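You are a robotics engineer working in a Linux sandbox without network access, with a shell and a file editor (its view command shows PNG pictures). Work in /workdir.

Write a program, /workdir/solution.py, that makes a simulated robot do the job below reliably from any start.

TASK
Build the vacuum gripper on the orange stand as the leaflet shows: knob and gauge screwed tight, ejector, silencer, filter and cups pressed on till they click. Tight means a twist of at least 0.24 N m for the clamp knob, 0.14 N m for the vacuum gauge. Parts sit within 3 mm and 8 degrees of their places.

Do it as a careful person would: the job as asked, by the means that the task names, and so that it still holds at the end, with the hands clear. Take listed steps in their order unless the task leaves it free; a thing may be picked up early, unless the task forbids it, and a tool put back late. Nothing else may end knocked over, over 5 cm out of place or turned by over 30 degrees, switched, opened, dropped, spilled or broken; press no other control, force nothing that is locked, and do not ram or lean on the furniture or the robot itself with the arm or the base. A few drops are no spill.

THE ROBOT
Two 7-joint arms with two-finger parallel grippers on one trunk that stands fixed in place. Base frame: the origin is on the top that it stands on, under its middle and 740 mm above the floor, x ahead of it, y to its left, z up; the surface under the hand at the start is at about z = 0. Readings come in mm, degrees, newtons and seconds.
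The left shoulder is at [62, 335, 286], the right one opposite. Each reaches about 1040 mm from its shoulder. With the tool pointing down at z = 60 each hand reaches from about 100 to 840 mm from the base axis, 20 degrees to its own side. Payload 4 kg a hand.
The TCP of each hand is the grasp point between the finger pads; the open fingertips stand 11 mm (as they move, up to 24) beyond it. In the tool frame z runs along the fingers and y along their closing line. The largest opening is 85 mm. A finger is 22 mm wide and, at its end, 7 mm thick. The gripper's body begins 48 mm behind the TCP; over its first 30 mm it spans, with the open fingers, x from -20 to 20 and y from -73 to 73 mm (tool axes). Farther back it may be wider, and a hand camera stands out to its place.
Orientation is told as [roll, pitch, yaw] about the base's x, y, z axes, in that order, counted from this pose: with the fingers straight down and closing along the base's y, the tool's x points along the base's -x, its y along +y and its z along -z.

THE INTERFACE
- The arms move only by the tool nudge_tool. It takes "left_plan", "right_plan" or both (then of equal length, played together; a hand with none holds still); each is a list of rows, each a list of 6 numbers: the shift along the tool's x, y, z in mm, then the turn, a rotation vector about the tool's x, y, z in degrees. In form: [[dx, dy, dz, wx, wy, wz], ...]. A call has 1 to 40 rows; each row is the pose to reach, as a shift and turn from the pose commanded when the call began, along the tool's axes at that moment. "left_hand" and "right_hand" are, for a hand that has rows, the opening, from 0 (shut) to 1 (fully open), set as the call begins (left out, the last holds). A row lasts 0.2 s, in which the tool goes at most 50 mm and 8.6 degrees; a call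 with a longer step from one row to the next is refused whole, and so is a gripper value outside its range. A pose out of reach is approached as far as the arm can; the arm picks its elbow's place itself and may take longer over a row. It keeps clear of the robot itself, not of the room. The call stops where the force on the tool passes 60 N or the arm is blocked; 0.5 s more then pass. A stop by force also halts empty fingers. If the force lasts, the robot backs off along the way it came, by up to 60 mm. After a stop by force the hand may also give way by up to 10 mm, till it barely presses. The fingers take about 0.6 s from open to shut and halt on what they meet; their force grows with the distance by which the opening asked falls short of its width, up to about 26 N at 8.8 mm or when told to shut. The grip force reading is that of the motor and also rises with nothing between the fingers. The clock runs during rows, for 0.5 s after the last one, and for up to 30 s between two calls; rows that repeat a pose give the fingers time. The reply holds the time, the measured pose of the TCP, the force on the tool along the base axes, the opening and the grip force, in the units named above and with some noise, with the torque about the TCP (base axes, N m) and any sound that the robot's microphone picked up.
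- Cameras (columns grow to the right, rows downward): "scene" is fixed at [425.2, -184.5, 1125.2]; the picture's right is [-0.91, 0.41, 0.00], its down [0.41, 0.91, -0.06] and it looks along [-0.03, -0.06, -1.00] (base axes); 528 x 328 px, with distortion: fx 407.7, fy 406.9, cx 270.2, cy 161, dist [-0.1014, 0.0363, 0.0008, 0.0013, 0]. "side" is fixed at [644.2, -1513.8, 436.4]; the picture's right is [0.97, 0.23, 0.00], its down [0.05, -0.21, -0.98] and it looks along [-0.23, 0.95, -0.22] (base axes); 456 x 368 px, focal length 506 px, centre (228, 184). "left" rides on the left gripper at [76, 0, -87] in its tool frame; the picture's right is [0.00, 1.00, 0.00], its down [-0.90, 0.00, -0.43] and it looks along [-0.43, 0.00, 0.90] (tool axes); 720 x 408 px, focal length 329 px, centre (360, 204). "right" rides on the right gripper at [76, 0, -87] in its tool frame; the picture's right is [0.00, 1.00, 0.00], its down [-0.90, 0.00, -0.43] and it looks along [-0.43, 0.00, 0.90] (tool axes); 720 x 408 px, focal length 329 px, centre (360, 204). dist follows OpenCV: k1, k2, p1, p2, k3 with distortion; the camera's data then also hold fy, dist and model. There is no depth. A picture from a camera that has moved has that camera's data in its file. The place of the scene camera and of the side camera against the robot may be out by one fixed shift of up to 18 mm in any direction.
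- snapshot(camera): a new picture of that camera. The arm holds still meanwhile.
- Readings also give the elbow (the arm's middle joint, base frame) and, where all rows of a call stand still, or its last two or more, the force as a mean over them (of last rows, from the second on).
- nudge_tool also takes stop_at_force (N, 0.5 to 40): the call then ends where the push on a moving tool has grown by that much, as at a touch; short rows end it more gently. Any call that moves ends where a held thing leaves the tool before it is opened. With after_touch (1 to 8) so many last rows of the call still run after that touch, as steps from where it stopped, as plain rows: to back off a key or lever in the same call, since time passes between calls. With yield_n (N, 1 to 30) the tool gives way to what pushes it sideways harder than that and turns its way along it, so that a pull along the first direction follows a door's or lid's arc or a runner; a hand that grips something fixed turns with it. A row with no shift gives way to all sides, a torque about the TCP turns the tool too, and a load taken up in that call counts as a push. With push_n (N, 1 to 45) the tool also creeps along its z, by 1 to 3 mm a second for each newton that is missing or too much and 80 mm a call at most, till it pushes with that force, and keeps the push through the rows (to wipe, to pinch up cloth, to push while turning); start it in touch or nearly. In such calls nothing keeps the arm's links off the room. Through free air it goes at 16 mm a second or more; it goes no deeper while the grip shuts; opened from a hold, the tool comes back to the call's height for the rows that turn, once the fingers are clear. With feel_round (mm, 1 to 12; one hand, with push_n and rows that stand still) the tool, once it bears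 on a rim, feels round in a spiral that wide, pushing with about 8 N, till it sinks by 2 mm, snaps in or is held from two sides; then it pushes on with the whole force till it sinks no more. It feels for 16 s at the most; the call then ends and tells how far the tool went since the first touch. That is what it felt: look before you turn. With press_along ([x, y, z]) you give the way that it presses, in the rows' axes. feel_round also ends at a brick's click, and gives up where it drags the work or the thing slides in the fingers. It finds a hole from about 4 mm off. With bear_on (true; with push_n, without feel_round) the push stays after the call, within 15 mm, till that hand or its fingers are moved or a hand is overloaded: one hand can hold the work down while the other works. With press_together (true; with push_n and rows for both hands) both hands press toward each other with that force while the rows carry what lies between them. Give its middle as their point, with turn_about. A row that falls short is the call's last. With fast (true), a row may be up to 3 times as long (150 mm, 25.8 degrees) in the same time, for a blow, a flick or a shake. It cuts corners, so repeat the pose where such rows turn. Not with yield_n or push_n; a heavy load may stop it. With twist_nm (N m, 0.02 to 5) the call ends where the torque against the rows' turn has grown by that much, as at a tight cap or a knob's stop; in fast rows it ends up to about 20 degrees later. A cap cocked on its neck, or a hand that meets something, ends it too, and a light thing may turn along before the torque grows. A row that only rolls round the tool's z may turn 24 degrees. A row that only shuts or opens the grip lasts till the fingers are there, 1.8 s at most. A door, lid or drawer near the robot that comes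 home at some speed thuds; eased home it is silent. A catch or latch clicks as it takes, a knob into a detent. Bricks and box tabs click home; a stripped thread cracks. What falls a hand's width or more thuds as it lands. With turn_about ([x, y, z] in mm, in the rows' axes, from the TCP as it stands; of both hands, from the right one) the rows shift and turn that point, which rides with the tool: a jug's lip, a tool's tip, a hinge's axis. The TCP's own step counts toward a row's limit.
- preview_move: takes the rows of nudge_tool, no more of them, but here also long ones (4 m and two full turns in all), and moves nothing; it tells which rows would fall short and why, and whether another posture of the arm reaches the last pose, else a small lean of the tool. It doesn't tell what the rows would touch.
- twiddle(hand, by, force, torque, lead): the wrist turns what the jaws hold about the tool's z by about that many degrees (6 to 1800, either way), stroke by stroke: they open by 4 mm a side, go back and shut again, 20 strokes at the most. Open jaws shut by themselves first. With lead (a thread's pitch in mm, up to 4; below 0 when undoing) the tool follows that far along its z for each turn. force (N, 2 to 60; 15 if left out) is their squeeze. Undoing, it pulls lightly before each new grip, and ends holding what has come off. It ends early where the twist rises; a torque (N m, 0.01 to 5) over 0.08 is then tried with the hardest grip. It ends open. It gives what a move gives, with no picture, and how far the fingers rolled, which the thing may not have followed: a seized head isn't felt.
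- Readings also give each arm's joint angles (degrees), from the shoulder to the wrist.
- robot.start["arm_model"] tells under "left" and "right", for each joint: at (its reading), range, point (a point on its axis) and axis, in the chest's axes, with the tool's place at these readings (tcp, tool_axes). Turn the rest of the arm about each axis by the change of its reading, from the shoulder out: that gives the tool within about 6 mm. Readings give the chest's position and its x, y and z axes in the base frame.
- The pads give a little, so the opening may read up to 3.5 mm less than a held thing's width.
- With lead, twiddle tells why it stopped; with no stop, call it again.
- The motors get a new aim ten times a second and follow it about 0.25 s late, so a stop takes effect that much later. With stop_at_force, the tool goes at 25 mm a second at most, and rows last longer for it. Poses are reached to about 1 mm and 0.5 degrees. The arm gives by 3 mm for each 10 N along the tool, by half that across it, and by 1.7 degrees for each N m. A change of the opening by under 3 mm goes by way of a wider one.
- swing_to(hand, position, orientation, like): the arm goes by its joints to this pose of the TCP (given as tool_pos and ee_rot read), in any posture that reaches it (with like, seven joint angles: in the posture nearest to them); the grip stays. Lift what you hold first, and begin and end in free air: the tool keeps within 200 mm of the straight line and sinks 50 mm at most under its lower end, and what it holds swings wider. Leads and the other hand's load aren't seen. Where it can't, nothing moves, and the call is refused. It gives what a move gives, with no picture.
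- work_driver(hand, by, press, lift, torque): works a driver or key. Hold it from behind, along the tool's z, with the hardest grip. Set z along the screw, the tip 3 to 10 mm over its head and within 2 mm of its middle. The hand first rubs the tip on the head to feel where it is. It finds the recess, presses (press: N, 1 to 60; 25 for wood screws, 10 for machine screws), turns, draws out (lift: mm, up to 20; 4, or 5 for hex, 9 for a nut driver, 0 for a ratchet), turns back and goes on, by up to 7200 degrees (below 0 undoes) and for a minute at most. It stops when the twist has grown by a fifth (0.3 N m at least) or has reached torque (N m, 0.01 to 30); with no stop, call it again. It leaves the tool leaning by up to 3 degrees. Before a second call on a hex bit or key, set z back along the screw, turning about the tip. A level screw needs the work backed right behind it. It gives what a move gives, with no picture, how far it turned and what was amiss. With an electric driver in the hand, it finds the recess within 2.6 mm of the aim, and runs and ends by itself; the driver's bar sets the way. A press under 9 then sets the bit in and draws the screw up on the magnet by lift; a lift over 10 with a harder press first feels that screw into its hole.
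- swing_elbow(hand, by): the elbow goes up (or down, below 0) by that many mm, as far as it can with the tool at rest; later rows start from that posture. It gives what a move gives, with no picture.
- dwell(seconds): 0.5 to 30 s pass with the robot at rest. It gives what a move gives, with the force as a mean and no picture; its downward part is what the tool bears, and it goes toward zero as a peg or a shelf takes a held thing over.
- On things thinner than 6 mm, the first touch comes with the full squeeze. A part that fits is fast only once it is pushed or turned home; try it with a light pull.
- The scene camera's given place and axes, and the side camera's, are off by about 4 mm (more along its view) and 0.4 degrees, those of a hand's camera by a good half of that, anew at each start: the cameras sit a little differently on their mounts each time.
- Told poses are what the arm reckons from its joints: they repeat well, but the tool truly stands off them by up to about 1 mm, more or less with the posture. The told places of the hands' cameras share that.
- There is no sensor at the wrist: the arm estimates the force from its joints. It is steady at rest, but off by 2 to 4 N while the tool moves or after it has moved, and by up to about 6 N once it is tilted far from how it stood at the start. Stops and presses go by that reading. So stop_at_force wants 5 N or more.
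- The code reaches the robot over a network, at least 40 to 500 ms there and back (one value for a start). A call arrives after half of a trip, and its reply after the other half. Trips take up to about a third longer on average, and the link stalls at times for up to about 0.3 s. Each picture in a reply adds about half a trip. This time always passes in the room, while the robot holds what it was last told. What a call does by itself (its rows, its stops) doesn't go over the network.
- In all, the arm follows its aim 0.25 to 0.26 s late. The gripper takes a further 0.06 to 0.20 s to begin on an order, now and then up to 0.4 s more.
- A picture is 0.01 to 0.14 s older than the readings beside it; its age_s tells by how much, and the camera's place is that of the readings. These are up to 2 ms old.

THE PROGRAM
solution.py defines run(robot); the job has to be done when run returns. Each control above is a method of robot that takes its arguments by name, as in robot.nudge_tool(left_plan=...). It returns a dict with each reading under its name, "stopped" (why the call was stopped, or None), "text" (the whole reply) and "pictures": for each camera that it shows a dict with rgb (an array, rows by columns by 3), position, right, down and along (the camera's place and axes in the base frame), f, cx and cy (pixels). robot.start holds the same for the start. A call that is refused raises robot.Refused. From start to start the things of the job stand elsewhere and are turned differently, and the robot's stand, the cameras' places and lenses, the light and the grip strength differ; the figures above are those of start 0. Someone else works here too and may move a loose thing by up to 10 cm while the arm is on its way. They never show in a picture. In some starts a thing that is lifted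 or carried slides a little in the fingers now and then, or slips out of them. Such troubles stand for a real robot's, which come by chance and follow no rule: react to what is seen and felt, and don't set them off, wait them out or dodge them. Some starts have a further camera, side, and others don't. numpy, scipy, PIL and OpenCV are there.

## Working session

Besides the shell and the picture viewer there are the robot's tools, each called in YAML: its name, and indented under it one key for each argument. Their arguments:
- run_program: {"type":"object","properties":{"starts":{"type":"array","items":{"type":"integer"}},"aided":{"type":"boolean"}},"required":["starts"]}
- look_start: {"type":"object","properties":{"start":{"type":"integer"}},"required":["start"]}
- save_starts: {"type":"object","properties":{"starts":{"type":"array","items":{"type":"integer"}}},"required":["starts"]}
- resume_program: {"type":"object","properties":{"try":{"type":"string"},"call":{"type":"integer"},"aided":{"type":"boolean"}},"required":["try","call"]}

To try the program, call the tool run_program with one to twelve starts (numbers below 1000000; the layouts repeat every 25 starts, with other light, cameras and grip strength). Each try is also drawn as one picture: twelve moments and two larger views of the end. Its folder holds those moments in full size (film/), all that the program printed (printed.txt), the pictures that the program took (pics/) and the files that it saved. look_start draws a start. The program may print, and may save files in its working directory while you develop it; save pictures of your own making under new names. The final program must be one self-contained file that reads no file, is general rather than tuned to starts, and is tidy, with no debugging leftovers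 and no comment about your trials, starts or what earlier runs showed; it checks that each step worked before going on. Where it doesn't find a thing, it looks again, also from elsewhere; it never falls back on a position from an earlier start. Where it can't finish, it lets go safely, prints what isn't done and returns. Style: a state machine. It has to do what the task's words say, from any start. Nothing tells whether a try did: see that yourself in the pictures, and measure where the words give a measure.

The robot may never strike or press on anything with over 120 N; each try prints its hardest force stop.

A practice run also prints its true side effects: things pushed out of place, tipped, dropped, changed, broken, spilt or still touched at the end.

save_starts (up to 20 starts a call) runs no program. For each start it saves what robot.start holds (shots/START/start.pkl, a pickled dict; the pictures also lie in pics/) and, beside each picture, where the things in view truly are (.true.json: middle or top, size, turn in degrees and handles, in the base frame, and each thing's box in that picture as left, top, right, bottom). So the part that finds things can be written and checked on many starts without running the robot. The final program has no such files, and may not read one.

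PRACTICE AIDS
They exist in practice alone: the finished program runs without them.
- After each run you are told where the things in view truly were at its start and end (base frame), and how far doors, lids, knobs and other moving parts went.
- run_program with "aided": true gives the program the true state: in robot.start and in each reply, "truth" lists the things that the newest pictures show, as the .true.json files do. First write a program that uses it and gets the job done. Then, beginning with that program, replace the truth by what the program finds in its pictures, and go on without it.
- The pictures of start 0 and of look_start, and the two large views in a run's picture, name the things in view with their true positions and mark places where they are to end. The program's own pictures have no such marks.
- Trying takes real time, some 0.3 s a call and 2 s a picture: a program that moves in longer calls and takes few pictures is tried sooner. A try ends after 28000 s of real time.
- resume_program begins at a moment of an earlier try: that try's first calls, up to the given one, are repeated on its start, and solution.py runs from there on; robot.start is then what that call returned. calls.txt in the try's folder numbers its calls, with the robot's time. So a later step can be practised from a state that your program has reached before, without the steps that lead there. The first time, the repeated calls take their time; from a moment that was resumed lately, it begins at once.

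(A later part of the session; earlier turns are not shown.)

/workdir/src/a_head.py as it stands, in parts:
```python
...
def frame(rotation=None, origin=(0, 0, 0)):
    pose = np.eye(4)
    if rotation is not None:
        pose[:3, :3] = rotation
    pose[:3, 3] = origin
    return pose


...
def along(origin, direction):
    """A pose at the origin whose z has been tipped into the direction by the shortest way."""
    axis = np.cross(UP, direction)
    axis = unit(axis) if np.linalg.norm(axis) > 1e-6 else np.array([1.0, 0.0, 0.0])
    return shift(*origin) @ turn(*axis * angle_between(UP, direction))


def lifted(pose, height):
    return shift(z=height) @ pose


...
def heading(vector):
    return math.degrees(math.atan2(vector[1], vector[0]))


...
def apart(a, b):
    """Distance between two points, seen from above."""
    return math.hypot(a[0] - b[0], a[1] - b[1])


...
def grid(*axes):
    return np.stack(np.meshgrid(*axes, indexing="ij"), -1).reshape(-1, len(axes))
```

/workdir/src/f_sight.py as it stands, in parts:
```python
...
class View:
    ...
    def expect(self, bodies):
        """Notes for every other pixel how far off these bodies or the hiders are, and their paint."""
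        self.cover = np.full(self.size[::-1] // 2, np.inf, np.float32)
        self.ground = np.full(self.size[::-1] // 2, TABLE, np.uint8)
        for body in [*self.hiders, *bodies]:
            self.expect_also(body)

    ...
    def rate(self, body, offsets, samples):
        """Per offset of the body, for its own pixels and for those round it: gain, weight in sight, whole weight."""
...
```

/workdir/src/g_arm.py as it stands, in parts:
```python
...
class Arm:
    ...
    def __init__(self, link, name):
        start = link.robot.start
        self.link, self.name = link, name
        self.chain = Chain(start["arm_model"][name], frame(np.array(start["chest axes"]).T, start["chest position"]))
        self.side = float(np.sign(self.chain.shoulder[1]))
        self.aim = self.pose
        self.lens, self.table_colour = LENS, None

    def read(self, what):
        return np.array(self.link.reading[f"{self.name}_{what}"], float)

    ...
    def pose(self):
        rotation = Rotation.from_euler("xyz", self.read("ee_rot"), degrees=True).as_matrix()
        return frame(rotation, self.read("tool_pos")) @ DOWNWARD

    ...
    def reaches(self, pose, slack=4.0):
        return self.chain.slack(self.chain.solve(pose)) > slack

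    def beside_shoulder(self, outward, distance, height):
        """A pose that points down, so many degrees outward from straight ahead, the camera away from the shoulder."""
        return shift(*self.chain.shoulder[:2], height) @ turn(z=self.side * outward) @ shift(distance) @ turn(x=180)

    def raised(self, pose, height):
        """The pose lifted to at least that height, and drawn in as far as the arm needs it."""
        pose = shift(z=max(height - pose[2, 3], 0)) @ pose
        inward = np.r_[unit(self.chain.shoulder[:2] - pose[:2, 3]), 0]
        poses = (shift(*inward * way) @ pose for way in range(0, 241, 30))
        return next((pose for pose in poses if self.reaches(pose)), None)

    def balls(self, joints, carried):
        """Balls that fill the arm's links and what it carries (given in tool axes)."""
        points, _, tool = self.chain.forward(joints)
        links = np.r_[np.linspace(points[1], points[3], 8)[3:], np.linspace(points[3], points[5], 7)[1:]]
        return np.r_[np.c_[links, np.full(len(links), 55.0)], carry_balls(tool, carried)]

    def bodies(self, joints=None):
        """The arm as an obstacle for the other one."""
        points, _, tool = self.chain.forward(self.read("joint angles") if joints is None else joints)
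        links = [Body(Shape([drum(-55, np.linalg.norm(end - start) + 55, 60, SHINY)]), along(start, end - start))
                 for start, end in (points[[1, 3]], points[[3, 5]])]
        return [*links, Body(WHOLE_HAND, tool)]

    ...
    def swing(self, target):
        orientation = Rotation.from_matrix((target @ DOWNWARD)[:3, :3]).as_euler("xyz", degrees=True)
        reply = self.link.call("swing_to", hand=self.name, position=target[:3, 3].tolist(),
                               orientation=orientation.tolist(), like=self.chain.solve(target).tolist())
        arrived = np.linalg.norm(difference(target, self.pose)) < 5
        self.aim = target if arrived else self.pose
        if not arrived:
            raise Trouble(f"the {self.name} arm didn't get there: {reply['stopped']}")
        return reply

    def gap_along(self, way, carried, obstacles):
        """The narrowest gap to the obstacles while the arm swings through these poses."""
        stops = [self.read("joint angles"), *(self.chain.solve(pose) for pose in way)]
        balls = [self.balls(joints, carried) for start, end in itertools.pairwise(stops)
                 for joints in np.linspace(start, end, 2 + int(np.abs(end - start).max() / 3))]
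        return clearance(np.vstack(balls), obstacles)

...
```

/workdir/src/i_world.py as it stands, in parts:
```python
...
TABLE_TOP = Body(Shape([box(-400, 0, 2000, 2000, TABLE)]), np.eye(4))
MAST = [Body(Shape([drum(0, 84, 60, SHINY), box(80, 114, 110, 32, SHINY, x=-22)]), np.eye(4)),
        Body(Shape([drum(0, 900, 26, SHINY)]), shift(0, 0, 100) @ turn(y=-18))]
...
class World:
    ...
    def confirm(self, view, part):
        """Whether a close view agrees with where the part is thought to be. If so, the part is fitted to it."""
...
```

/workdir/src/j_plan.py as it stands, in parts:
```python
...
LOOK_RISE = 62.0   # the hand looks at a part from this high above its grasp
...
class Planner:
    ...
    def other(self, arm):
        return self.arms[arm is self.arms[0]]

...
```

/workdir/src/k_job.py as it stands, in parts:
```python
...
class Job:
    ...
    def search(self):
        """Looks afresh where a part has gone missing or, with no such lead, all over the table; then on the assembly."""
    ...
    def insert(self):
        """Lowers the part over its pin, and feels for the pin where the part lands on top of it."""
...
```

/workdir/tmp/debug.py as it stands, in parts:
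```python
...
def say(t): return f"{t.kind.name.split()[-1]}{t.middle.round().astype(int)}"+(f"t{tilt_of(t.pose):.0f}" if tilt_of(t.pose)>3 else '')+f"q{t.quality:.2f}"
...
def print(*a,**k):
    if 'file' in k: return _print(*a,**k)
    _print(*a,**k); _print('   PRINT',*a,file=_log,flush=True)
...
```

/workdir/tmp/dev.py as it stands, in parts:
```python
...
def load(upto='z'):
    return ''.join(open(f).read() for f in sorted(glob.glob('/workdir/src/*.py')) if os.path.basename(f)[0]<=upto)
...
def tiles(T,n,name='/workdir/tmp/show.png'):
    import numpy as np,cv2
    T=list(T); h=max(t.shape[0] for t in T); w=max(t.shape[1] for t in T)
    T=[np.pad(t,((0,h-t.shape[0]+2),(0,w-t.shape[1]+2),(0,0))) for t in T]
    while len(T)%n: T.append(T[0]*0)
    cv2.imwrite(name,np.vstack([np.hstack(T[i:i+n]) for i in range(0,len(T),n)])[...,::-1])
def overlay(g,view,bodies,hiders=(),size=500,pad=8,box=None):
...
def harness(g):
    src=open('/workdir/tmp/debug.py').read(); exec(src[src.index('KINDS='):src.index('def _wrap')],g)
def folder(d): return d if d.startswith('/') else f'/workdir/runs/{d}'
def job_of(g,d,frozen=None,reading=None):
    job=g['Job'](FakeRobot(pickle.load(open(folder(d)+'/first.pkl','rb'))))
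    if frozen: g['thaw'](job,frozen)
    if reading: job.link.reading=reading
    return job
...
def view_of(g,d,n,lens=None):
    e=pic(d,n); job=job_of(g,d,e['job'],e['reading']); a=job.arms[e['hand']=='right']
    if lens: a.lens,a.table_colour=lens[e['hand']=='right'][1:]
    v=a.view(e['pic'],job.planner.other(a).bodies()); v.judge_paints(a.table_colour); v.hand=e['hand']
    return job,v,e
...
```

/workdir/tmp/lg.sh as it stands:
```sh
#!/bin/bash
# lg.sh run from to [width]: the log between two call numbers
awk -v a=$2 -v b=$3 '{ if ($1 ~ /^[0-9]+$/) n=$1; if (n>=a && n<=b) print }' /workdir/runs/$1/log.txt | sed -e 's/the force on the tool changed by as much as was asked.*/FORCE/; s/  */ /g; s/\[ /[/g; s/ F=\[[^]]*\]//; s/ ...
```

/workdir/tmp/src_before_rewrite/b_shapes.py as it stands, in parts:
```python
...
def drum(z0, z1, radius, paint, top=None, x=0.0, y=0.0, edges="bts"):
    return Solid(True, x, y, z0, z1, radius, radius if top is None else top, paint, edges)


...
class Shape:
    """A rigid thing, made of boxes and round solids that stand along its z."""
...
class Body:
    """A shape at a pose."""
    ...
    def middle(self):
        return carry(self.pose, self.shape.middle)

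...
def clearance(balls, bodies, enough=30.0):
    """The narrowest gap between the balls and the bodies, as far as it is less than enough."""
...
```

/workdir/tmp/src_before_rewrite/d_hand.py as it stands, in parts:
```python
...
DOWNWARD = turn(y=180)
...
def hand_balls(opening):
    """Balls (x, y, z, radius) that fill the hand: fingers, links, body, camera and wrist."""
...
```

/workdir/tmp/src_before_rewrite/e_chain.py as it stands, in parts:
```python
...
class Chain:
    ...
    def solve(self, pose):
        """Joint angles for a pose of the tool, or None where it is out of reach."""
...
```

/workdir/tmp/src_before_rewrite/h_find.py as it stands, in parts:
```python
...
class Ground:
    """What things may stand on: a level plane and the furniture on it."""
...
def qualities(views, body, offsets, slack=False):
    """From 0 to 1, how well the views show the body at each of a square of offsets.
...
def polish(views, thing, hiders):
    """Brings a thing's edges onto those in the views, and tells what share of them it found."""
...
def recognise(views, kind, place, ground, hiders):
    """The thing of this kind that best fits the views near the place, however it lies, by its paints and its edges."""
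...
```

```bash
cd /workdir && cat > tmp/t_swing.py <<'EOF'
from dev import *
import re,ast
exec(load('k')); g=globals(); harness(g); np.set_printoptions(suppress=True,precision=0,linewidth=200)
rows=[]
for d in sorted(glob.glob('/workdir/runs/01[4-9]_*')+glob.glob('/workdir/runs/0[2-9]*')):
    if not os.path.exists(d+'/first.pkl'): continue
    job=job_of(g,d); w=job.world
    for l in open(d+'/log.txt'):
        if 'REFUSED' in l and 'swing_to {' in l:
            k=ast.literal_eval(l[l.index('{'):l.index('}')+1]); h=k['hand'][0]; p=k['position']; r=k['orientation']; ok=False
        elif ' swing ' in l:
            h=l.split(' swing ')[1][0]; p,r=[np.array(re.search(n+r'=\[([^]]*)\]',l).group(1).split(),float) for n in ' p',' r'] if False else [np.array(re.search(n+r'=\[([^]]*)\]',l).group(1).split(),float) for n in (' p',' r')]; ok=True
        else: continue
        a=job.arms[h=='r']; T=frame(Rotation.from_euler('xyz',r,degrees=True).as_matrix(),p)@DOWNWARD; j=a.chain.solve(T)
        if j is None: continue
        B=a.balls(j,hand_balls(56)); ob=w.room[3-(h=='r')]; own=w.room[2+(h=='r')]
        c=[clearance(B[:5],MAST,300),clearance(B[5:11],MAST,300),clearance(B[11:],MAST[:1],300),clearance(B[11:],MAST[1:],300),clearance(B[5:11],[ob],300),clearance(B[11:],[ob],300),clearance(B[8:],[own],300),clearance(B[11:],[Body(Shape([drum(0,np.linalg.norm(B[8,:3]-B[4,:3]),50,0)]),along(B[4,:3],B[8,:3]-B[4,:3]))],300)]
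        rows.append((ok,d[-7:-5]+d[-3:],l.split()[0],h,np.array(p),np.array(r),j,np.array(c)))
print('upper/mast fore/mast hand/foot hand/mast fore/other hand/other hand/own hand/fore')
for r in rows:
    if not r[0]: print('REF',*r[1:])
G=[r for r in rows if r[0]]; print(len(G))
for i in range(8):
    for r in sorted(G,key=lambda r:r[-1][i])[:3]: print('ok',i,*r[1:])
EOF
sed -i "s/\[np.array(re.search(n+r'=\\\\\[(\[^\]\]\*)\\\\\]',l).group(1).split(),float) for n in ' p',' r'\] if False else //" tmp/t_swing.py; OMP_NUM_THREADS=1 python3 tmp/t_swing.py 2>&1 | cut -c1-200
```

```text
upper/mast fore/mast hand/foot hand/mast fore/other hand/other hand/own hand/fore
REF ta301 172 l [ 169. -216.  102.] [ -0. -30. -75.] [ 80.  34.   0. 114.  45.   4. 130.] [198. 135.  63. 123. 163.  67. 259. 123.]
REF ta301 174 l [ 167. -217.  102.] [ -0. -30. -45.] [ 90.  37.   0. 107.  57.  25.  84.] [156.  90.  77. 104. 114.  39. 284. 117.]
REF ta313 295 r [118. 181. 120.] [ -0. -40.  -8.] [104.  49.  -0.  81.  39.  72.  48.] [ 50.  23.  95. 116.  74.  18. 300.  79.]
REF ta313 304 r [119. 182. 130.] [  0. -40.  -9.] [104.  48.  -0.  81.  38.  73.  48.] [ 54.  25.  99. 118.  75.  18. 300.  78.]
REF ta313 305 r [119. 182. 130.] [  0. -40.  -9.] [104.  48.  -0.  81.  38.  73.  48.] [ 54.  25.  99. 118.  75.  18. 300.  78.]
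REF ta313 306 r [119. 182. 130.] [  0. -40.  -9.] [104.  48.  -0.  81.  38.  73.  48.] [ 54.  25.  99. 118.  75.  18. 300.  78.]
REF ta313 308 r [116. 144. 102.] [  0.  50. -68.] [ 60.  39.  -0. 136.  55. -47.  -6.] [238. 170.  37.  79. 300. 124. 176. 104.]
REF ta313 309 r [234. 194. 220.] [   0.   50. -158.] [  96.   31.   -0.  104.   68.   53. -123.] [155.  64. 160. 117. 135.  74. 291.  97.]
REF ta313 310 r [239. 206. 102.] [   0.   50. -128.] [ 85.  40.  -0. 125. -42. -38.  13.] [164.  70.  90. 104. 200.  98. 222. 109.]
REF ta313 311 r [234. 214. 220.] [   0.   50. -158.] [  96.   33.   -0.  100.   67.   53. -120.] [148.  71. 173. 130. 117.  60. 300.  96.]
1162
ok 0 ta313 294 r [118. 182. 280.] [ -0. -40.  -8.] [104.  38.  -0.  70.  36.  90.  61.] [ 97.  45. 188. 146. 163.  17. 300.  59.]
ok 0 ta301 239 l [ 190. -381.   89.] [  0.   0. 135.] [ 80.  76.   0.  13.   0.  91. -34.] [117. 180. 300. 300.  32.  14. 300.  58.]
ok 0 ta302 405 l [ 164. -254.  102.] [  0. -40. -45.] [ 94.  41.   0. 106.  82.  30.  57.] [124.  61. 100. 108. 108.   9. 289. 114.]
ok 1 ta313 294 r [118. 182. 280.] [ -0. -40.  -8.] [104.  38.  -0.  70.  36.  90.  61.] [ 97.  45. 188. 146. 163.  17. 300.  59.]
ok 1 ta302 405 l [ 164. -254.  102.] [  0. -40. -45.] [ 94.  41.   0. 106.  82.  30.  57.] [124.  61. 100. 108. 108.   9. 289. 114.]
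ok 1 ta302 414 l [ 164. -254.  130.] [ -0. -40. -45.] [ 95.  38.   0. 106.  76.  30.  64.] [135.  65. 110. 112. 112.   9. 289. 114.]
ok 2 ta301 112 r [150.  20.  97.] [  -0.    0. -124.] [ 75.  26.  -0. 120.  -0.  34. -19.] [231. 157.  16.  83. 221. 195. 232. 112.]
ok 2 ta205 181 l [128. -46. 121.] [   0.    0. -165.] [ 80.  25.   0. 114.   0.  41. -95.] [226. 147.  21.  78. 199. 174. 253. 108.]
ok 2 ta207 103 r [149. -20. 112.] [ -0.  -0. -60.] [ 74.  20.  -0. 125.  -0.  35.  46.] [248. 161.  23.  84. 260. 200. 208. 112.]
ok 3 ta313 274 l [  43. -121.  120.] [   0.  -40. -158.] [ 66.  36.   0. 112. -56.  50. -43.] [228. 219.  34.  49. 218. 105. 266. 101.]
ok 3 ta209 246 l [ -45. -172.  120.] [   0.  -40. -158.] [ 79.  38.   0. 108. -63.  46. -51.] [189. 152.  71.  62. 134.  60. 283. 105.]
ok 3 ta205 181 l [128. -46. 121.] [   0.    0. -165.] [ 80.  25.   0. 114.   0.  41. -95.] [226. 147.  21.  78. 199. 174. 253. 108.]
ok 4 ta301 239 l [ 190. -381.   89.] [  0.   0. 135.] [ 80.  76.   0.  13.   0.  91. -34.] [117. 180. 300. 300.  32.  14. 300.  58.]
ok 4 ta302 198 l [ 191. -279.  116.] [   0.    0. -105.] [  78.   52.    0.   60.    0.   68. -153.] [163. 190. 205. 257.  64.  30. 300.  83.]
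ok 4 ta301 197 l [ 150. -220.  117.] [ -0.   0. 105.] [81. 43.  0. 78.  0. 58. -6.] [172. 174. 160. 189.  67.  31. 300.  93.]
ok 5 ta302 405 l [ 164. -254.  102.] [  0. -40. -45.] [ 94.  41.   0. 106.  82.  30.  57.] [124.  61. 100. 108. 108.   9. 289. 114.]
ok 5 ta302 414 l [ 164. -254.  130.] [ -0. -40. -45.] [ 95.  38.   0. 106.  76.  30.  64.] [135.  65. 110. 112. 112.   9. 289. 114.]
ok 5 ta301 173 l [ 159. -297.  170.] [   0.  -30. -105.] [  74.   36.    0.   91.  -31.   30. -125.] [210. 211. 180. 229. 144.  10. 300. 115.]
ok 6 ta205 415 l [-48. 383. 120.] [ -0. -40. -90.] [-113.   27.    0.  138.   19.   54.    7.] [300. 300. 300. 300. 300. 300.  28.  96.]
ok 6 ta313 218 r [  98. -234.  119.] [  -0.  -40. -105.] [ 72.  29.  -0. 133.   2.  58.   1.] [229. 145.  68. 124. 272. 300.  35.  93.]
ok 6 ta302 163 r [ 190. -272.  130.] [ -0. -40. -90.] [ 63.  26.  -0. 135.  20.  58.  10.] [250. 191. 130. 191. 300. 300.  43.  93.]
ok 7 ta301 262 l [ 302. -250.  360.] [ -0.   1. 107.] [ 67.  52.   0.  14.   0. 112.   6.] [201. 264. 300. 300. 299. 145. 300.  35.]
ok 7 ta302 112 l [ 204. -264.  360.] [ 0.  0. 86.] [ 76.  48.   0.  23.  -0. 109.  17.] [177. 213. 300. 300. 275.  66. 300.  38.]
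ok 7 ta302 151 l [ 291. -222.  360.] [  0.   0. -90.] [  67.   45.    0.   29.    0.  106. -157.] [212. 262. 300. 300. 300. 151. 300.  41.]
```

```bash
cd /workdir && tmp/lg.sh 016_start301 228 246 150 | grep -v PRINT | head -50; echo; tmp/lg.sh 016_start302 225 300 150 | grep -v -E "PRINT|picture|== (choose|recover)" | head -90
```

```text
 228 picture 46 right set_down
 229 nudge r p=[192. -383.1 42.3] r=[-0.1 -30.2 120.1] w=31.2 
 230 nudge r {'stop_at_force': 6} p=[192.5 -383.3 28.1] r=[-0.1 -30.2 120.1] w=31.2 stopped in row 7 (right hand): FORCE
 231 nudge r {'right_hand': 0.51} p=[192.1 -384.2 27.9] r=[-0.1 -30.2 120.1] w=43.6 
 232 nudge r p=[192.3 -383.7 53.3] r=[-0.1 -30.1 120.1] w=43.6 
 233 nudge r {'right_hand': 0.66} p=[192.2 -383.8 90.3] r=[-0.1 -30.1 120.1] w=56.3 
 234 picture 47 right set_down
== choose (step 3, call 234)
 plan left knob[190 -380 7]q0.73 slant 0 open 46 -> step cpu 0.2
== approach (step 3, call 234)
 235 nudge r p=[192.2 -383.7 110.6] r=[-0.1 -30. 120.2] w=56.3 
 236 swing r p=[148.6 -574.5 480.1] r=[-0.1 -0.2 110.2] w=56.3 [-66. -6. 3. 80. 0. 106. 0.] 
 TROUBLE there is no clear way for the left arm
== recover (step 3, call 236)
== choose (step 3, call 236)
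 plan left knob[190 -380 7]q0.73 slant 0 open 46 -> step cpu 0.2
== approach (step 3, call 236)
 TROUBLE there is no clear way for the left arm
== recover (step 3, call 236)
== choose (step 3, call 236)
 plan left knob[190 -380 7]q0.73 slant 0 open 46 -> step cpu 0.2
== approach (step 3, call 236)
 TROUBLE there is no clear way for the left arm
== recover (step 3, call 236)
== choose (step 3, call 236)
 plan left knob[190 -380 7]q0.73 slant 0 open 46 -> step cpu 0.2
== approach (step 3, call 236)
 TROUBLE there is no clear way for the left arm
== recover (step 3, call 236)
== choose (step 3, call 236)
 plan left knob[190 -380 7]q0.73 slant 0 open 46 -> step cpu 0.1
== approach (step 3, call 236)
 237 swing l p=[271.8 76.7 379.9] r=[0.1 0.1 130.2] w=56.3 [38. 3. -12. 91. 0. 87. -1.] 
 238 swing l p=[169.1 -262.6 359.8] r=[-0.1 0.3 134.8] w=56.3 [79. 46. -3. 28. 3. 106. -35.] 
 239 swing l p=[190.4 -380.9 89.4] r=[0. 0.2 134.8] w=56.3 [79. 76. -2. 13. 2. 91. -35.] 
 240 nudge l p=[190.4 -380.9 89.6] r=[0. 0.3 134.8] w=56.3 
 241 picture 48 left approach
== choose (step 3, call 241)
 plan left knob[190 -381 7]q0.85 slant 0 open 46 -> step cpu 0.1
== grasp (step 3, call 241)
 242 nudge l {'left_hand': 0.54} p=[190.5 -380.9 77.3] r=[0. 0.2 134.8] w=46.4 
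 243 nudge l {'stop_at_force': 8} p=[190.3 -380.7 27.3] r=[0. 0.2 134.8] w=46.4 
 244 nudge l {'left_hand': 0} p=[190.4 -380.8 27.5] r=[0. 0.2 134.8] w=31.9 
 245 nudge l p=[190.3 -380.9 52.9] r=[0. 0.3 134.8] w=31.9 
== carry (step 3, call 245)
 246 swing l p=[290.1 -221.7 360.4] r=[-0.1 -0.1 135.3] w=31.9 [67. 45. -1. 30. 0. 106. -23.] 

 225 nudge r p=[249. -546.7 52. ] r=[0. -0.2 105.3] w=31.6 
== carry (step 3, call 225)
 226 nudge r p=[248.9 -546.5 61.9] r=[0. -0.2 105.2] w=31.6 
 227 swing r p=[249.5 -546.5 170.3] r=[0. -0.2 105.2] w=31.6 [-50. 9. -1. 126. 0. 45. -26.] 
 228 swing r p=[302.2 -249.4 147.7] r=[0. -0.1 105.3] w=31.6 [17. 8. -1. 133. 0. 39. -93.] 
 229 nudge r p=[302.1 -249.6 117.8] r=[0. -0.1 105.3] w=31.6 
== align (step 3, call 229)
 231 nudge r p=[302.3 -250.6 112.7] r=[0. -0.1 105.2] w=31.6 
 hold [0.9 -0. -0.4 -0. -0. 0. ] seat [302.2 -249.9 67.1] -89.9
== insert (step 3, call 231)
 232 nudge r {'stop_at_force': 8} p=[302.3 -250.1 106.5] r=[0. -0.1 105.2] w=31.2 stopped in row 5 (right hand): FORCE
 height 10.661628768386564 clicked False
== screw (step 3, call 232)
 233 nudge r {'right_hand': 0.51} p=[302.8 -251.1 106.7] r=[0. -0.1 104.7] w=43.3 
 234 nudge r p=[302.4 -250. 106.7] r=[0. -0.1 104.7] w=43.3 
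 235 twidd r {'by': 1080, 'force': 15, 'torque': 0.33, 'lead': 1.25} p=[301.9 -250. 104.8] r=[-0.3 0.1 -54.7] w=47.2 fingers rolled: 880 | strokes: 6
 236 twidd r {'by': 1080, 'force': 15, 'torque': 0.33, 'lead': 1.25} p=[301.6 -249.4 102.3] r=[0.4 0.3 -54.6] w=47.2 fingers rolled: 720 | strokes: 5
 237 twidd r {'by': 1080, 'force': 15, 'torque': 0.33, 'lead': 1.25} p=[301.4 -249.6 99.8] r=[-0.2 -0.1 138. ] w=47.2 fingers rolled: 578 | strokes: 6
== verify (step 3, call 237)
 238 nudge r p=[301.2 -249.2 136.9] r=[-0.2 -0.1 138. ] w=47.2 
 239 nudge r {'right_hand': 0.66} p=[301.2 -249.2 136.8] r=[-0.2 -0.1 138. ] w=56.2 
 measure clamp knob share 0.71 height -2.2
 plan right gauge[214 -604 17]t90q0.64 slant 50 open 47 -> [210. -600. 0.] cpu 0.6
== approach (step 4, call 240)
 241 swing r p=[301. -249.6 169.8] r=[-0.2 -0.4 138.1] w=56.2 [19. 5. 1. 131. -1. 44. -59.] 
 242 swing r p=[223.8 -593.9 119.2] r=[0.1 -40.1 -135. ] w=56.2 [-21. 30. 2. 128. 49. 51. 26.] 
 243 nudge r p=[223.8 -593.7 89.2] r=[0. -40.1 -134.6] w=56.2 
 TROUBLE the vacuum gauge isn't as it was
 245 nudge r p=[223.4 -593.7 99.6] r=[0.1 -40. -134.6] w=56.2 
== search (step 4, call 245)
 246 nudge r {'right_hand': 1} p=[223.4 -593.8 99.4] r=[0.1 -40. -134.6] w=85 
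 247 swing r p=[273.7 -569.9 189.9] r=[0. -0.3 135. ] w=85 [-48. 11. 0. 118. 0. 51. 4.] 
 249 swing r p=[273.5 -570.7 189.9] r=[0.2 0. 179.7] w=85 [-50. 11. -2. 119. 1. 50. 48.] 
 251 swing r p=[129.7 -570.7 189.8] r=[-0.1 -0.1 44.9] w=85 [-64. 2. 10. 130. -0. 49. -60.] 
 stand[302 -250 40]q0.84 tray[334 -494 8]q0.88 tray[363 47 7]q0.70 rest[237 -378 6]q0.85 sleeve[270 -108 18]q0.92 sleeve[135 -141 18]q0.91 cup[134 -42
 plan right gauge[214 -604 15]t90q0.65 slant 50 open 47 -> [210. -600. 0.1] cpu 0.6
== approach (step 4, call 252)
 253 nudge r {'right_hand': 0.66} p=[129.6 -569.7 189.9] r=[0. -0.1 45. ] w=56.2 
 254 swing r p=[223.9 -593.9 117.8] r=[0. -40. -134.5] w=56.2 [-22. 30. 0. 128. 50. 51. 25.] 
 255 nudge r p=[223.7 -594.4 87.1] r=[0.1 -40. -134.6] w=56.2 
 TROUBLE the vacuum gauge isn't as it was
 257 nudge r p=[223.3 -594. 97.4] r=[0.1 -39.9 -134.6] w=56.2 
== search (step 4, call 257)
 258 nudge r {'right_hand': 1} p=[223.1 -594.1 97.3] r=[0.1 -39.9 -134.6] w=85 
 259 swing r p=[273.3 -570.2 190. ] r=[0.1 0. 135.1] w=85 [-48. 11. 1. 119. -0. 50. 4.] 
 261 swing r p=[273.7 -569.9 189.7] r=[0.2 0. 179.9] w=85 [-50. 11. -1. 119. 0. 50. 48.] 
 263 swing r p=[129.6 -569.9 189.8] r=[0.2 0.1 179.8] w=85 [-65. 1. 9. 130. -0. 48. 74.] 
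 stand[302 -250 40]q0.84 tray[334 -494 8]q0.88 tray[363 47 7]q0.70 rest[237 -378 6]q0.85 sleeve[270 -108 18]q0.92 sleeve[135 -141 18]q0.91 cup[134 -42
 plan right gauge[215 -604 16]t90q0.58 slant 130 open 47 -> [200.4 -569.5 16.4] cpu 0.2
== approach (step 4, call 264)
 265 nudge r {'right_hand': 0.66} p=[130. -569.8 189.7] r=[0.2 0.1 179.9] w=56.2 
 266 swing r p=[212.3 -606.1 118.4] r=[0.1 -40. 44.5] w=56.2 [-87. 37. 2. 112. -32. 66. -24.] 
 267 nudge r p=[211.7 -605.9 88.9] r=[0.1 -40. 44.6] w=56.2 
 plan right gauge[214 -604 16]t90q0.65 slant 130 open 47 -> [200.6 -569.6 16.4] cpu 0.2
== grasp (step 4, call 268)
 269 nudge r {'right_hand': 0.55} p=[211.9 -606.3 76.5] r=[0.1 -39.9 45.4] w=47.2 
 270 nudge r {'stop_at_force': 8} p=[211.8 -606.2 26.5] r=[0.1 -39.9 45.3] w=47.2 
 271 nudge r {'right_hand': 0} p=[211.8 -606.2 26.5] r=[0.1 -39.9 45.4] w=32 
 272 nudge r p=[211.4 -606.2 52. ] r=[0.1 -39.9 45.3] w=32 
== carry (step 4, call 272)
 273 nudge r p=[211.3 -605.6 61.8] r=[0.1 -39.9 45.4] w=32 
 274 swing r p=[207.2 -562.3 102.5] r=[0.1 -39.9 45.3] w=32 [-88. 36. 1. 120. -33. 59. -19.] 
 275 nudge r p=[207.9 -562.2 72.5] r=[0.1 -39.9 45.4] w=32 
== set_down (step 4, call 275)
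 277 nudge r p=[208.1 -562.4 40.7] r=[0.1 -39.9 45.3] w=32 
 278 nudge r {'stop_at_force': 6} p=[208. -562.8 26.7] r=[0.1 -39.9 45.3] w=32 stopped in row 7 (right hand): FORCE
 279 nudge r {'right_hand': 0.52} p=[208. -562.8 26.7] r=[0.1 -39.9 45.3] w=43.7 
 280 nudge r p=[207.8 -562.1 51.2] r=[0.1 -39.8 45.4] w=43.7 
 281 nudge r {'right_hand': 0.66} p=[207.5 -562. 88.3] r=[0. -39.8 45.4] w=55.8 
 plan right gauge[210 -561 16]t90q0.67 slant 50 open 47 -> [210. -600. 0.] cpu 0.9
== approach (step 4, call 282)
 283 swing r p=[219.8 -551.5 118.5] r=[-0.2 -39.9 -134.9] w=55.8 [-16. 29. -1. 131. 45. 52. 22.] 
 284 nudge r p=[219.8 -551.4 88.7] r=[-0.2 -39.9 -135. ] w=55.8 
 TROUBLE the vacuum gauge isn't as it was
 286 nudge r p=[219.6 -551. 98.6] r=[-0.1 -39.8 -135. ] w=55.8 
== search (step 4, call 286)
 287 nudge r {'right_hand': 1} p=[219.7 -551.1 98.4] r=[-0.1 -39.8 -135. ] w=85 
 288 swing r p=[273.4 -570.5 210.6] r=[0. 0.2 135. ] w=85 [-45. 9. 4. 117. -1. 54. 4.] 
 290 swing r p=[273.6 -569.8 209.7] r=[0.1 0.2 179.7] w=85 [-50. 9. -1. 117. 0. 54. 48.] 
 292 swing r p=[130.1 -570. 210.3] r=[0.2 0.3 179.6] w=85 [-64. -1. 10. 127. -0. 53. 74.] 
 stand[302 -250 40]q0.84 tray[334 -494 8]q0.88 tray[363 47 7]q0.70 rest[237 -378 6]q0.85 sleeve[270 -108 18]q0.92 sleeve[135 -141 18]q0.91 cup[134 -42
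 plan right gauge[211 -560 16]t90q0.62 slant 50 open 47 -> [210. -600. 0.] cpu 1
== approach (step 4, call 293)
 294 nudge r {'right_hand': 0.66} p=[130.1 -569.9 210.1] r=[0.1 0.2 -179.8] w=56.6 
 295 swing r p=[221.1 -550.5 118.6] r=[0. -39.9 -134.8] w=56.6 [-14. 29. 2. 131. 44. 51. 22.] 
 296 nudge r p=[219.8 -550.4 88.4] r=[-0.1 -40. -134.9] w=56.6 
 TROUBLE the vacuum gauge isn't as it was
 298 nudge r p=[220.6 -549.8 99.4] r=[-0.1 -39.9 -134.9] w=56.6 
== search (step 4, call 298)
 299 nudge r {'right_hand': 1} p=[220.6 -549.9 99.3] r=[-0.1 -39.9 -134.9] w=85 
```

```bash
cd /workdir && grep -E "picture|gauge" runs/016_start302/log.txt | grep -v -E "stand\[|PRINT" | sed -e 's/  */ /g' | cut -c1-90 | awk '/picture/{printf "%s ", $3":"$5; next} {print ""; print}' | head -50; cat > tmp/t_conf.py <<'EOF'
from dev import *
exec(load('k')); g=globals(); harness(g); np.set_printoptions(suppress=True,precision=1); cv2.setNumThreads(1)
d=sys.argv[1]; T=[]
for n in map(int,sys.argv[2:]):
    job,v,e=view_of(g,d,n); w=job.world; k=job.plan.part.kind
    part=min((p for p in w.loose if p.kind is k),key=lambda p:apart(p.middle,v.tool[:2,3]))
    t=min((t for t in e['truth'] if t['name']==k.name),key=lambda t:apart(t['centre'],part.middle),default=None)
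    others=w.bodies(part); v.expect(others); gain,seen,whole=v.rate(part,np.zeros((1,3)),24)[0,0]
    offsets=grid(*[np.arange(-6,6.1,1.5)]*2,[0.0]); q=qualities([v],part,offsets); f=replace(part); sh=polish([v],f,others)
    T.append(overlay(g,v,[part],size=260,pad=25)); r=recognise([v],k,part.middle[:2],Ground(0.0,w.furniture),others)
    print(n,say(part),'yaw',round(heading(part.pose[:,2])),'truth',t and (t['centre'],t['tilt'],t['yaw']),f'seen {seen/whole:.2f} colour {q.max():.2f} share {sh:.2f} rec',say(r),round(heading(r.pose[:,2])),w.confirm(v,part))
tiles(T,6)
EOF
```

```text
1:survey 2:survey 3:survey 4:survey 5:survey 6:survey 7:survey 8:survey 9:survey 10:survey 11:survey 12:survey 13:survey 14:survey 15:survey 16:approach 17:set_down 18:set_down 19:approach 20:set_down 21:set_down 
 plan right gauge[ 330 -326 14]t180q0.75 slant 140 open 47 -> [ 158.3 -606.7 16.4] cpu 1.9
22:approach 
 plan right gauge[ 330 -327 14]t180q0.58 slant 140 open 47 -> [ 200.5 -609.5 16.4] cpu 1.7
23:set_down 24:set_down 
 TROUBLE the vacuum gauge isn't as it was
25:search 26:search 27:search 28:approach 29:align 30:verify 31:approach 32:carry 33:align 34:verify 35:approach 36:set_down 37:set_down 38:search 39:search 40:search 41:search 42:search 43:search 44:search 45:search 46:approach 47:align 48:verify 49:approach 50:align 51:verify 
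 plan right gauge[ 214 -604 17]t90q0.64 slant 50 open 47 -> [ 210. -600. 0.] cpu 0.6
52:approach 
 TROUBLE the vacuum gauge isn't as it was
53:search 54:search 55:search 
 plan right gauge[ 214 -604 15]t90q0.65 slant 50 open 47 -> [ 210. -600. 0.1] cpu 0.6
56:approach 
 TROUBLE the vacuum gauge isn't as it was
57:search 58:search 59:search 
 plan right gauge[ 215 -604 16]t90q0.58 slant 130 open 47 -> [ 200.4 -569.5 16.4] cpu 0.2
60:approach 
 plan right gauge[ 214 -604 16]t90q0.65 slant 130 open 47 -> [ 200.6 -569.6 16.4] cpu 0.2
61:set_down 62:set_down 
 plan right gauge[ 210 -561 16]t90q0.67 slant 50 open 47 -> [ 210. -600. 0.] cpu 0.9
63:approach 
 TROUBLE the vacuum gauge isn't as it was
64:search 65:search 66:search 
 plan right gauge[ 211 -560 16]t90q0.62 slant 50 open 47 -> [ 210. -600. 0.] cpu 1.0
67:approach 
 TROUBLE the vacuum gauge isn't as it was
68:search 69:search 70:search 
 plan right gauge[ 211 -560 16]t90q0.61 slant 130 open 47 -> [ 206.4 -553. 16.4] cpu 0.2
71:approach 
 plan right gauge[ 211 -560 16]t90q0.65 slant 130 open 47 -> [ 206.6 -553. 16.4] cpu 0.2
72:set_down 73:set_down 
 plan left gauge[ 210 -541 16]t90q0.66 slant 40 open 47 -> [ 170. -280. 0.1] cpu 3.8

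 plan left gauge[ 210 -541 16]t90q0.66 slant 50 open 47 -> [ 210. -600. 0.1] cpu 1.4
74:approach 
 TROUBLE the vacuum gauge isn't as it was
75:search 76:search 77:search 
 plan left gauge[ 209 -540 16]t90q0.64 slant 40 open 47 -> [ 170. -260. 0.1] cpu 1.3

 plan left gauge[ 209 -540 16]t90q0.64 slant 50 open 47 -> [ 170. -260. 0.1] cpu 1.4
78:approach 
 TROUBLE the vacuum gauge isn't as it was
79:search 80:search 81:search 
 plan right gauge[ 208 -540 16]t90q0.55 slant 130 open 47 -> [ 208.5 -533.4 16.4] cpu 0.2
82:approach 
 plan right gauge[ 210 -541 16]t90q0.67 slant 130 open 47 -> [ 213.5 -493. 16.4] cpu 0.5
83:set_down 84:set_down 
 plan left gauge[ 210 -481 16]t90q0.67 slant 40 open 47 -> [ 170. -240. 0.] cpu 0.5

 plan left gauge[ 210 -481 16]t90q0.67 slant 40 open 47 -> [ 170. -240. 0.] cpu 0.6
```

```bash
cd /workdir && OMP_NUM_THREADS=1 python3 tmp/t_conf.py 016_start302 22 24 52 56 60 62 63 67 74 78 | cut -c1-200; OMP_NUM_THREADS=1 python3 - <<'EOF'
import sys; sys.path.insert(0,'/workdir/tmp')
from dev import *
import cv2
a=cv2.imread('/workdir/tmp/show.png')
sys.argv=['x','016_start302','37']; exec(open('/workdir/tmp/t_conf.py').read()); b=cv2.imread('/workdir/tmp/show.png')
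sys.argv=['x','016_start301']+[l.split()[2] for l in open('/workdir/runs/016_start301/log.txt') if 'picture' in l and 'set_down' in l and 185<=int(l.split()[0])<=188]; exec(open('/workdir/tmp/t_conf.py').read()); c=cv2.imread('/workdir/tmp/show.png')
a[-b.shape[0]:,1048:1310]=b[:,:262][:a.shape[0]] if b.shape[1]>=262 else 0; a[-c.shape[0]:,1310:1572]=c[:,:262]
cv2.imwrite('/workdir/tmp/show.png',a)
EOF
```

```text
22 gauge[ 330 -326   14]t180q0.75 yaw -9 truth ([330.0, -327.0, 14.0], 180, -72.0) seen 0.78 colour 0.56 share 0.62 rec gauge[ 330 -327   13]t180q0.59 43 True
24 gauge[ 210 -600   16]t90q1.00 yaw 45 truth ([214.0, -604.0, 16.0], 90, -45.0) seen 0.64 colour 0.68 share 0.58 rec gauge[ 214 -603   16]t90q0.73 45 False
52 gauge[ 214 -604   17]t90q0.64 yaw 45 truth ([214.0, -604.0, 16.0], 90, -45.0) seen 0.79 colour 0.11 share 0.66 rec gauge[ 214 -604   23]q0.00 0 False
56 gauge[ 214 -604   15]t90q0.65 yaw 46 truth ([214.0, -604.0, 16.0], 90, -45.0) seen 0.79 colour 0.11 share 0.69 rec gauge[ 214 -604   23]q0.00 0 False
60 gauge[ 215 -604   16]t90q0.58 yaw 45 truth ([214.0, -604.0, 16.0], 90, -45.0) seen 0.82 colour 0.61 share 0.70 rec gauge[ 213 -604   16]t90q0.64 45 True
62 gauge[ 210 -560   16]t90q1.00 yaw 46 truth ([210.0, -561.0, 16.0], 90, -45.0) seen 0.82 colour 0.62 share 0.72 rec gauge[ 210 -561   16]t90q0.66 45 True
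63 gauge[ 210 -561   16]t90q0.67 yaw 45 truth ([210.0, -561.0, 16.0], 90, -45.0) seen 0.80 colour 0.12 share 0.69 rec gauge[ 210 -561   23]q0.00 0 False
67 gauge[ 211 -560   16]t90q0.62 yaw 45 truth ([210.0, -561.0, 16.0], 90, -45.0) seen 0.79 colour 0.11 share 0.68 rec gauge[ 211 -560   23]q0.00 0 False
74 gauge[ 210 -541   16]t90q0.66 yaw 75 truth ([210.0, -541.0, 16.0], 90, -15.0) seen 0.79 colour 0.22 share 0.78 rec gauge[ 210 -541   23]q0.00 0 False
78 gauge[ 209 -540   16]t90q0.64 yaw 78 truth ([210.0, -541.0, 16.0], 90, -15.0) seen 0.79 colour 0.23 share 0.79 rec gauge[ 209 -540   23]q0.00 0 False
37 washer[ 190 -280    5]q1.00 yaw 0 truth ([190.0, -280.0, 2.0], 0, 89.0) seen 1.00 colour 0.78 share 0.28 rec washer[ 190 -279    2]q0.79 -92 False
38 washer[ 150 -220    5]q1.00 yaw 0 truth ([150.0, -219.0, 2.0], 0, -60.0) seen 1.00 colour 0.84 share 0.65 rec washer[ 149 -220    2]q0.88 -114 False
```

View /workdir/tmp/show.png

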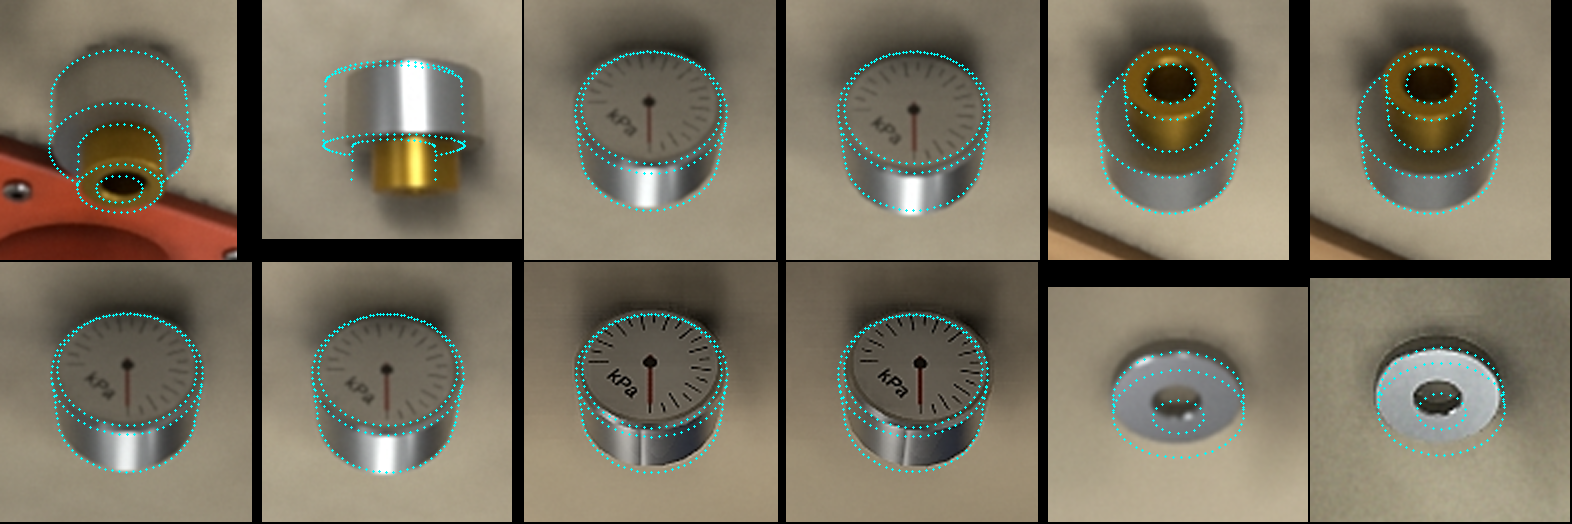

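```bash
cd /workdir && cat > tmp/t_route.py <<'EOF'
from dev import *
import re
exec(load('k')); g=globals(); harness(g); np.set_printoptions(suppress=True,precision=0,linewidth=200)
def state(d,name):
    s=pickle.load(open(f'{folder(d)}/{name}.pkl','rb')); job=job_of(g,d,s['job']); job.link.reading=r=dict(job.link.reading)
    for a in job.arms: r[a.name+'_joint angles']=a.chain.solve(a.aim); r[a.name+'_width']=56
    return job
if __name__=='__main__':
  for d in sorted(glob.glob('/workdir/runs/016*')):
    L=open(d+'/log.txt').read().split('\n'); seen=set()
    for i,l in enumerate(L):
        if 'TROUBLE there is no clear' in l:
            h=next(x for x in L[i::-1] if x.startswith('==')); st=h.split()[1]; n=int(re.search(r'call (\d+)',h).group(1))
            if n in seen: continue
            seen.add(n); job=state(d,f's{n:04d}_{st}'); p=job.plan; a=p.arm; o=job.planner.other(a); job.link.reading[o.name+'_joint angles']=o.chain.solve(job.planner.parking[o])
            T=lifted(p.grasp,LOOK_RISE) if st=='approach' else lifted(p.goal@job.hold,45)
            if a.reaches(lifted(T,30)): T=lifted(T,30)
            obs=[TABLE_TOP,*job.world.room,*o.bodies()]; names='table foot mast baseL baseR board lfoot wall upper fore hand'.split()
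            print(d[-3:],n,st,a.name,a.aim[:3,3],a.chain.solve(a.aim),'->',T[:3,3],a.chain.solve(T))
            c=hand_balls(56); w=lambda way:{n:round(x) for n,b in zip(names,obs) if (x:=a.gap_along(way,c,[b]))<25}
            print('   at start',w([a.aim]),'target',{n:round(x) for n,b in zip(names,obs) if (x:=clearance(a.balls(a.chain.solve(T),c),[b],60))<60})
            for way in ([T],[a.raised(T,220),T],[a.raised(a.aim,360),a.beside_shoulder(-50,330,380),a.raised(T,360),T]):
                print('   ',[None if q is None else q[:3,3] for q in way[:-1]],all(q is not None for q in way) and w(way))
EOF
OMP_NUM_THREADS=1 python3 tmp/t_route.py | sed 's/array//g' | cut -c1-230
```

```text
301 175 carry left [ 159. -297.  330.] [  74.   27.    0.   75.  -19.   54. -141.] -> [ 166. -219.  102.] [95. 43.  0. 92. 42. 47. 71.]
   at start {'baseR': 10, 'upper': 11} target {'baseL': 48, 'baseR': 16, 'upper': 34}
    [] {'baseR': -26, 'upper': -22}
    [([ 166., -219.,  220.])] {'baseR': -27, 'upper': -29}
    [([ 159., -297.,  360.]), ([272.,  77., 380.]), ([ 166., -219.,  360.])] {'baseR': 6, 'upper': 0, 'fore': 18}
301 234 approach left [149. 574. 480.] [-70.  -6.   0.  80.   0. 106.   0.] -> [ 190. -380.   90.] [  80.   76.    0.   12.    0.   92. -155.]
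   at start {} target {'baseR': 14, 'upper': 15}
    [] {'baseR': 14, 'board': -6, 'wall': -66, 'upper': 15}
    [([ 185., -351.,  220.])] {'baseR': 1, 'wall': -32, 'upper': 3}
    [([149., 574., 480.]), ([272.,  77., 380.]), ([ 169., -262.,  360.])] {'baseR': -2, 'upper': 0, 'fore': 21}
301 236 approach left [149. 574. 480.] [-70.  -6.   0.  80.   0. 106.   0.] -> [ 190. -380.   90.] [ 80.  76.   0.  12.   0.  92. -35.]
   at start {} target {'baseR': 14, 'upper': 15}
    [] {'baseR': 14, 'board': -5, 'wall': -108, 'upper': 15}
    [([ 185., -351.,  220.])] {'baseR': 8, 'wall': -75, 'upper': 11}
    [([149., 574., 480.]), ([272.,  77., 380.]), ([ 169., -262.,  360.])] {'baseR': 8, 'upper': 7, 'fore': 21}
302 323 approach left [148. 574. 480.] [-70.  -6.   0.  80.   0. 106.   1.] -> [ 214. -528.  117.] [ 71.  66.   0.  51. -56.  31.  75.]
   at start {} target {'baseL': 55}
    [] {'board': -11, 'wall': -99}
    [([ 214., -528.,  220.])] {'board': 23, 'wall': -89}
    [([148., 574., 480.]), ([272.,  77., 380.]), ([ 214., -528.,  360.])] {'hand': -13}
302 340 approach left [149. 574. 480.] [-70.  -6.   0.  80.  -0. 106.   0.] -> [ 212. -527.  117.] [ 72.  65.   0.  54. -57.  27.  74.]
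   at start {} target {'baseL': 54}
    [] {'board': -14, 'wall': -98}
    [([ 212., -527.,  220.])] {'board': 23, 'wall': -88}
    [([149., 574., 480.]), ([272.,  77., 380.]), ([ 212., -527.,  360.])] {'hand': -13}
302 374 approach left [149. 574. 480.] [-70.  -6.   0.  80.  -0. 106.   0.] -> [ 207. -468.  117.] [ 81.  55.   0.  78. -62.  -5.  58.]
   at start {} target {'baseL': 49, 'baseR': 6, 'upper': 7}
    [] {'baseR': 6, 'board': -5, 'wall': -83, 'upper': 7}
    [([ 207., -468.,  220.])] {'baseR': -4, 'board': 7, 'wall': -85, 'upper': -2}
    [([149., 574., 480.]), ([272.,  77., 380.]), ([ 207., -468.,  360.])] {'baseR': -9, 'upper': -6}
302 375 approach right [ 149. -574.  480.] [-70.  -6.  -0.  80.  -0. 106.   1.] -> [ 211. -484.  119.] [-60.  35.  -0. 115. -10.  69.  -8.]
   at start {} target {'baseR': 50}
    [] {}
    [([ 211., -484.,  220.])] {}
    [([ 149., -574.,  480.]), ([272., -77., 380.]), ([ 211., -484.,  360.])] {}
302 413 approach left [ 164. -254.   90.] [ 95.  42.   0. 107.  86.  29.  52.] -> [ 171. -261.  126.] [ 79.  48.   0.  66.   0.  66. -49.]
   at start {'baseR': 11} target {'baseL': 48, 'baseR': 15, 'upper': 19}
    [] {'baseR': 2, 'upper': -2}
    [([ 171., -261.,  220.])] {'baseR': 2, 'upper': -12}
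    [([ 164., -254.,  360.]), ([272.,  77., 380.]), ([ 171., -261.,  360.])] {'baseR': -2, 'upper': -1, 'fore': 24}
313 214 approach left [149. 574. 480.] [-70.  -6.   0.  80.  -0. 106.   0.] -> [  96. -237.  120.] [ 90.  33.   0. 110.  44.  11. 123.]
   at start {} target {'baseL': 51, 'baseR': 18, 'upper': 21, 'hand': 54}
    [] {'baseR': 18, 'board': 11, 'upper': 21, 'hand': -36}
    [([  96., -237.,  220.])] {'baseR': 9, 'upper': 16, 'hand': -56}
    [([149., 574., 480.]), ([272.,  77., 380.]), ([  96., -237.,  360.])] {'baseR': 2, 'upper': -5, 'hand': -69}
313 217 approach right [ 227. -131.  480.] [ 50.  -6.  -0.  80.   0. 105.  -0.] -> [  99. -234.  119.] [ 72.  29.  -0. 133.   2.  58.   1.]
   at start {} target {'baseR': 36}
    [] {}
    [([  99., -234.,  220.])] {}
    [([ 227., -131.,  480.]), ([272., -77., 380.]), ([  99., -234.,  360.])] {}
313 302 carry right [118. 182.  53.] [104.  56.  -0.  82.  40.  66.  43.] -> [147. 177. 102.] [ 56.  56.  -0.  79. -45.  78. 139.]
   at start {'mast': 18, 'baseL': 23} target {'baseR': 49}
    [] {'table': -12, 'mast': 18, 'baseL': -13, 'upper': -16}
    [([147., 177., 220.])] {'table': 23, 'mast': 18, 'baseL': -17, 'upper': -23}
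    [([118., 182., 360.]), ([272., -77., 380.]), ([147., 177., 360.])] {'mast': 18, 'baseL': -8, 'upper': -9, 'fore': 10}
313 303 carry right [119. 182.  63.] [104.  54.  -0.  83.  40.  67.  43.] -> [167. 203. 102.] [ 76.  39.  -0. 133.   6. -42.  -1.]
   at start {'mast': 20, 'baseL': 24} target {'foot': 60, 'baseR': 48}
    [] {'table': -38, 'mast': 20, 'baseL': 24}
    [([167., 203., 220.])] {'mast': 20, 'baseL': 15, 'upper': 20}
    [([119., 182., 360.]), ([272., -77., 380.]), ([167., 203., 360.])] {'mast': 20, 'baseL': -6, 'upper': -8, 'fore': 10}
313 304 carry right [119. 182.  63.] [104.  54.  -0.  83.  40.  67.  43.] -> [116. 164. 102.] [ 62.  39.  -0. 133.  55. -45.  -9.]
   at start {'mast': 20, 'baseL': 24} target {'foot': 51, 'baseR': 48}
    [] {'table': -31, 'mast': 20, 'baseL': 24}
    [([116., 164., 220.])] {'mast': 20, 'baseL': -12, 'upper': 12}
    [([119., 182., 360.]), ([272., -77., 380.]), ([116., 164., 360.])] {'mast': 20, 'baseL': -6, 'upper': -8, 'fore': 10}
313 306 carry right [119. 182.  63.] [104.  54.  -0.  83.  40.  67.  43.] -> [116. 144. 102.] [ 60.  39.  -0. 136.  55. -47.  -6.]
   at start {'mast': 20, 'baseL': 24} target {'foot': 37, 'baseR': 49}
    [] {'table': -34, 'mast': 20, 'baseL': 24}
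    [([116., 144., 220.])] {'mast': 20, 'baseL': -4, 'upper': 23}
    [([119., 182., 360.]), ([272., -77., 380.]), ([116., 144., 360.])] {'mast': 20, 'baseL': -6, 'upper': -8, 'fore': 10}
```

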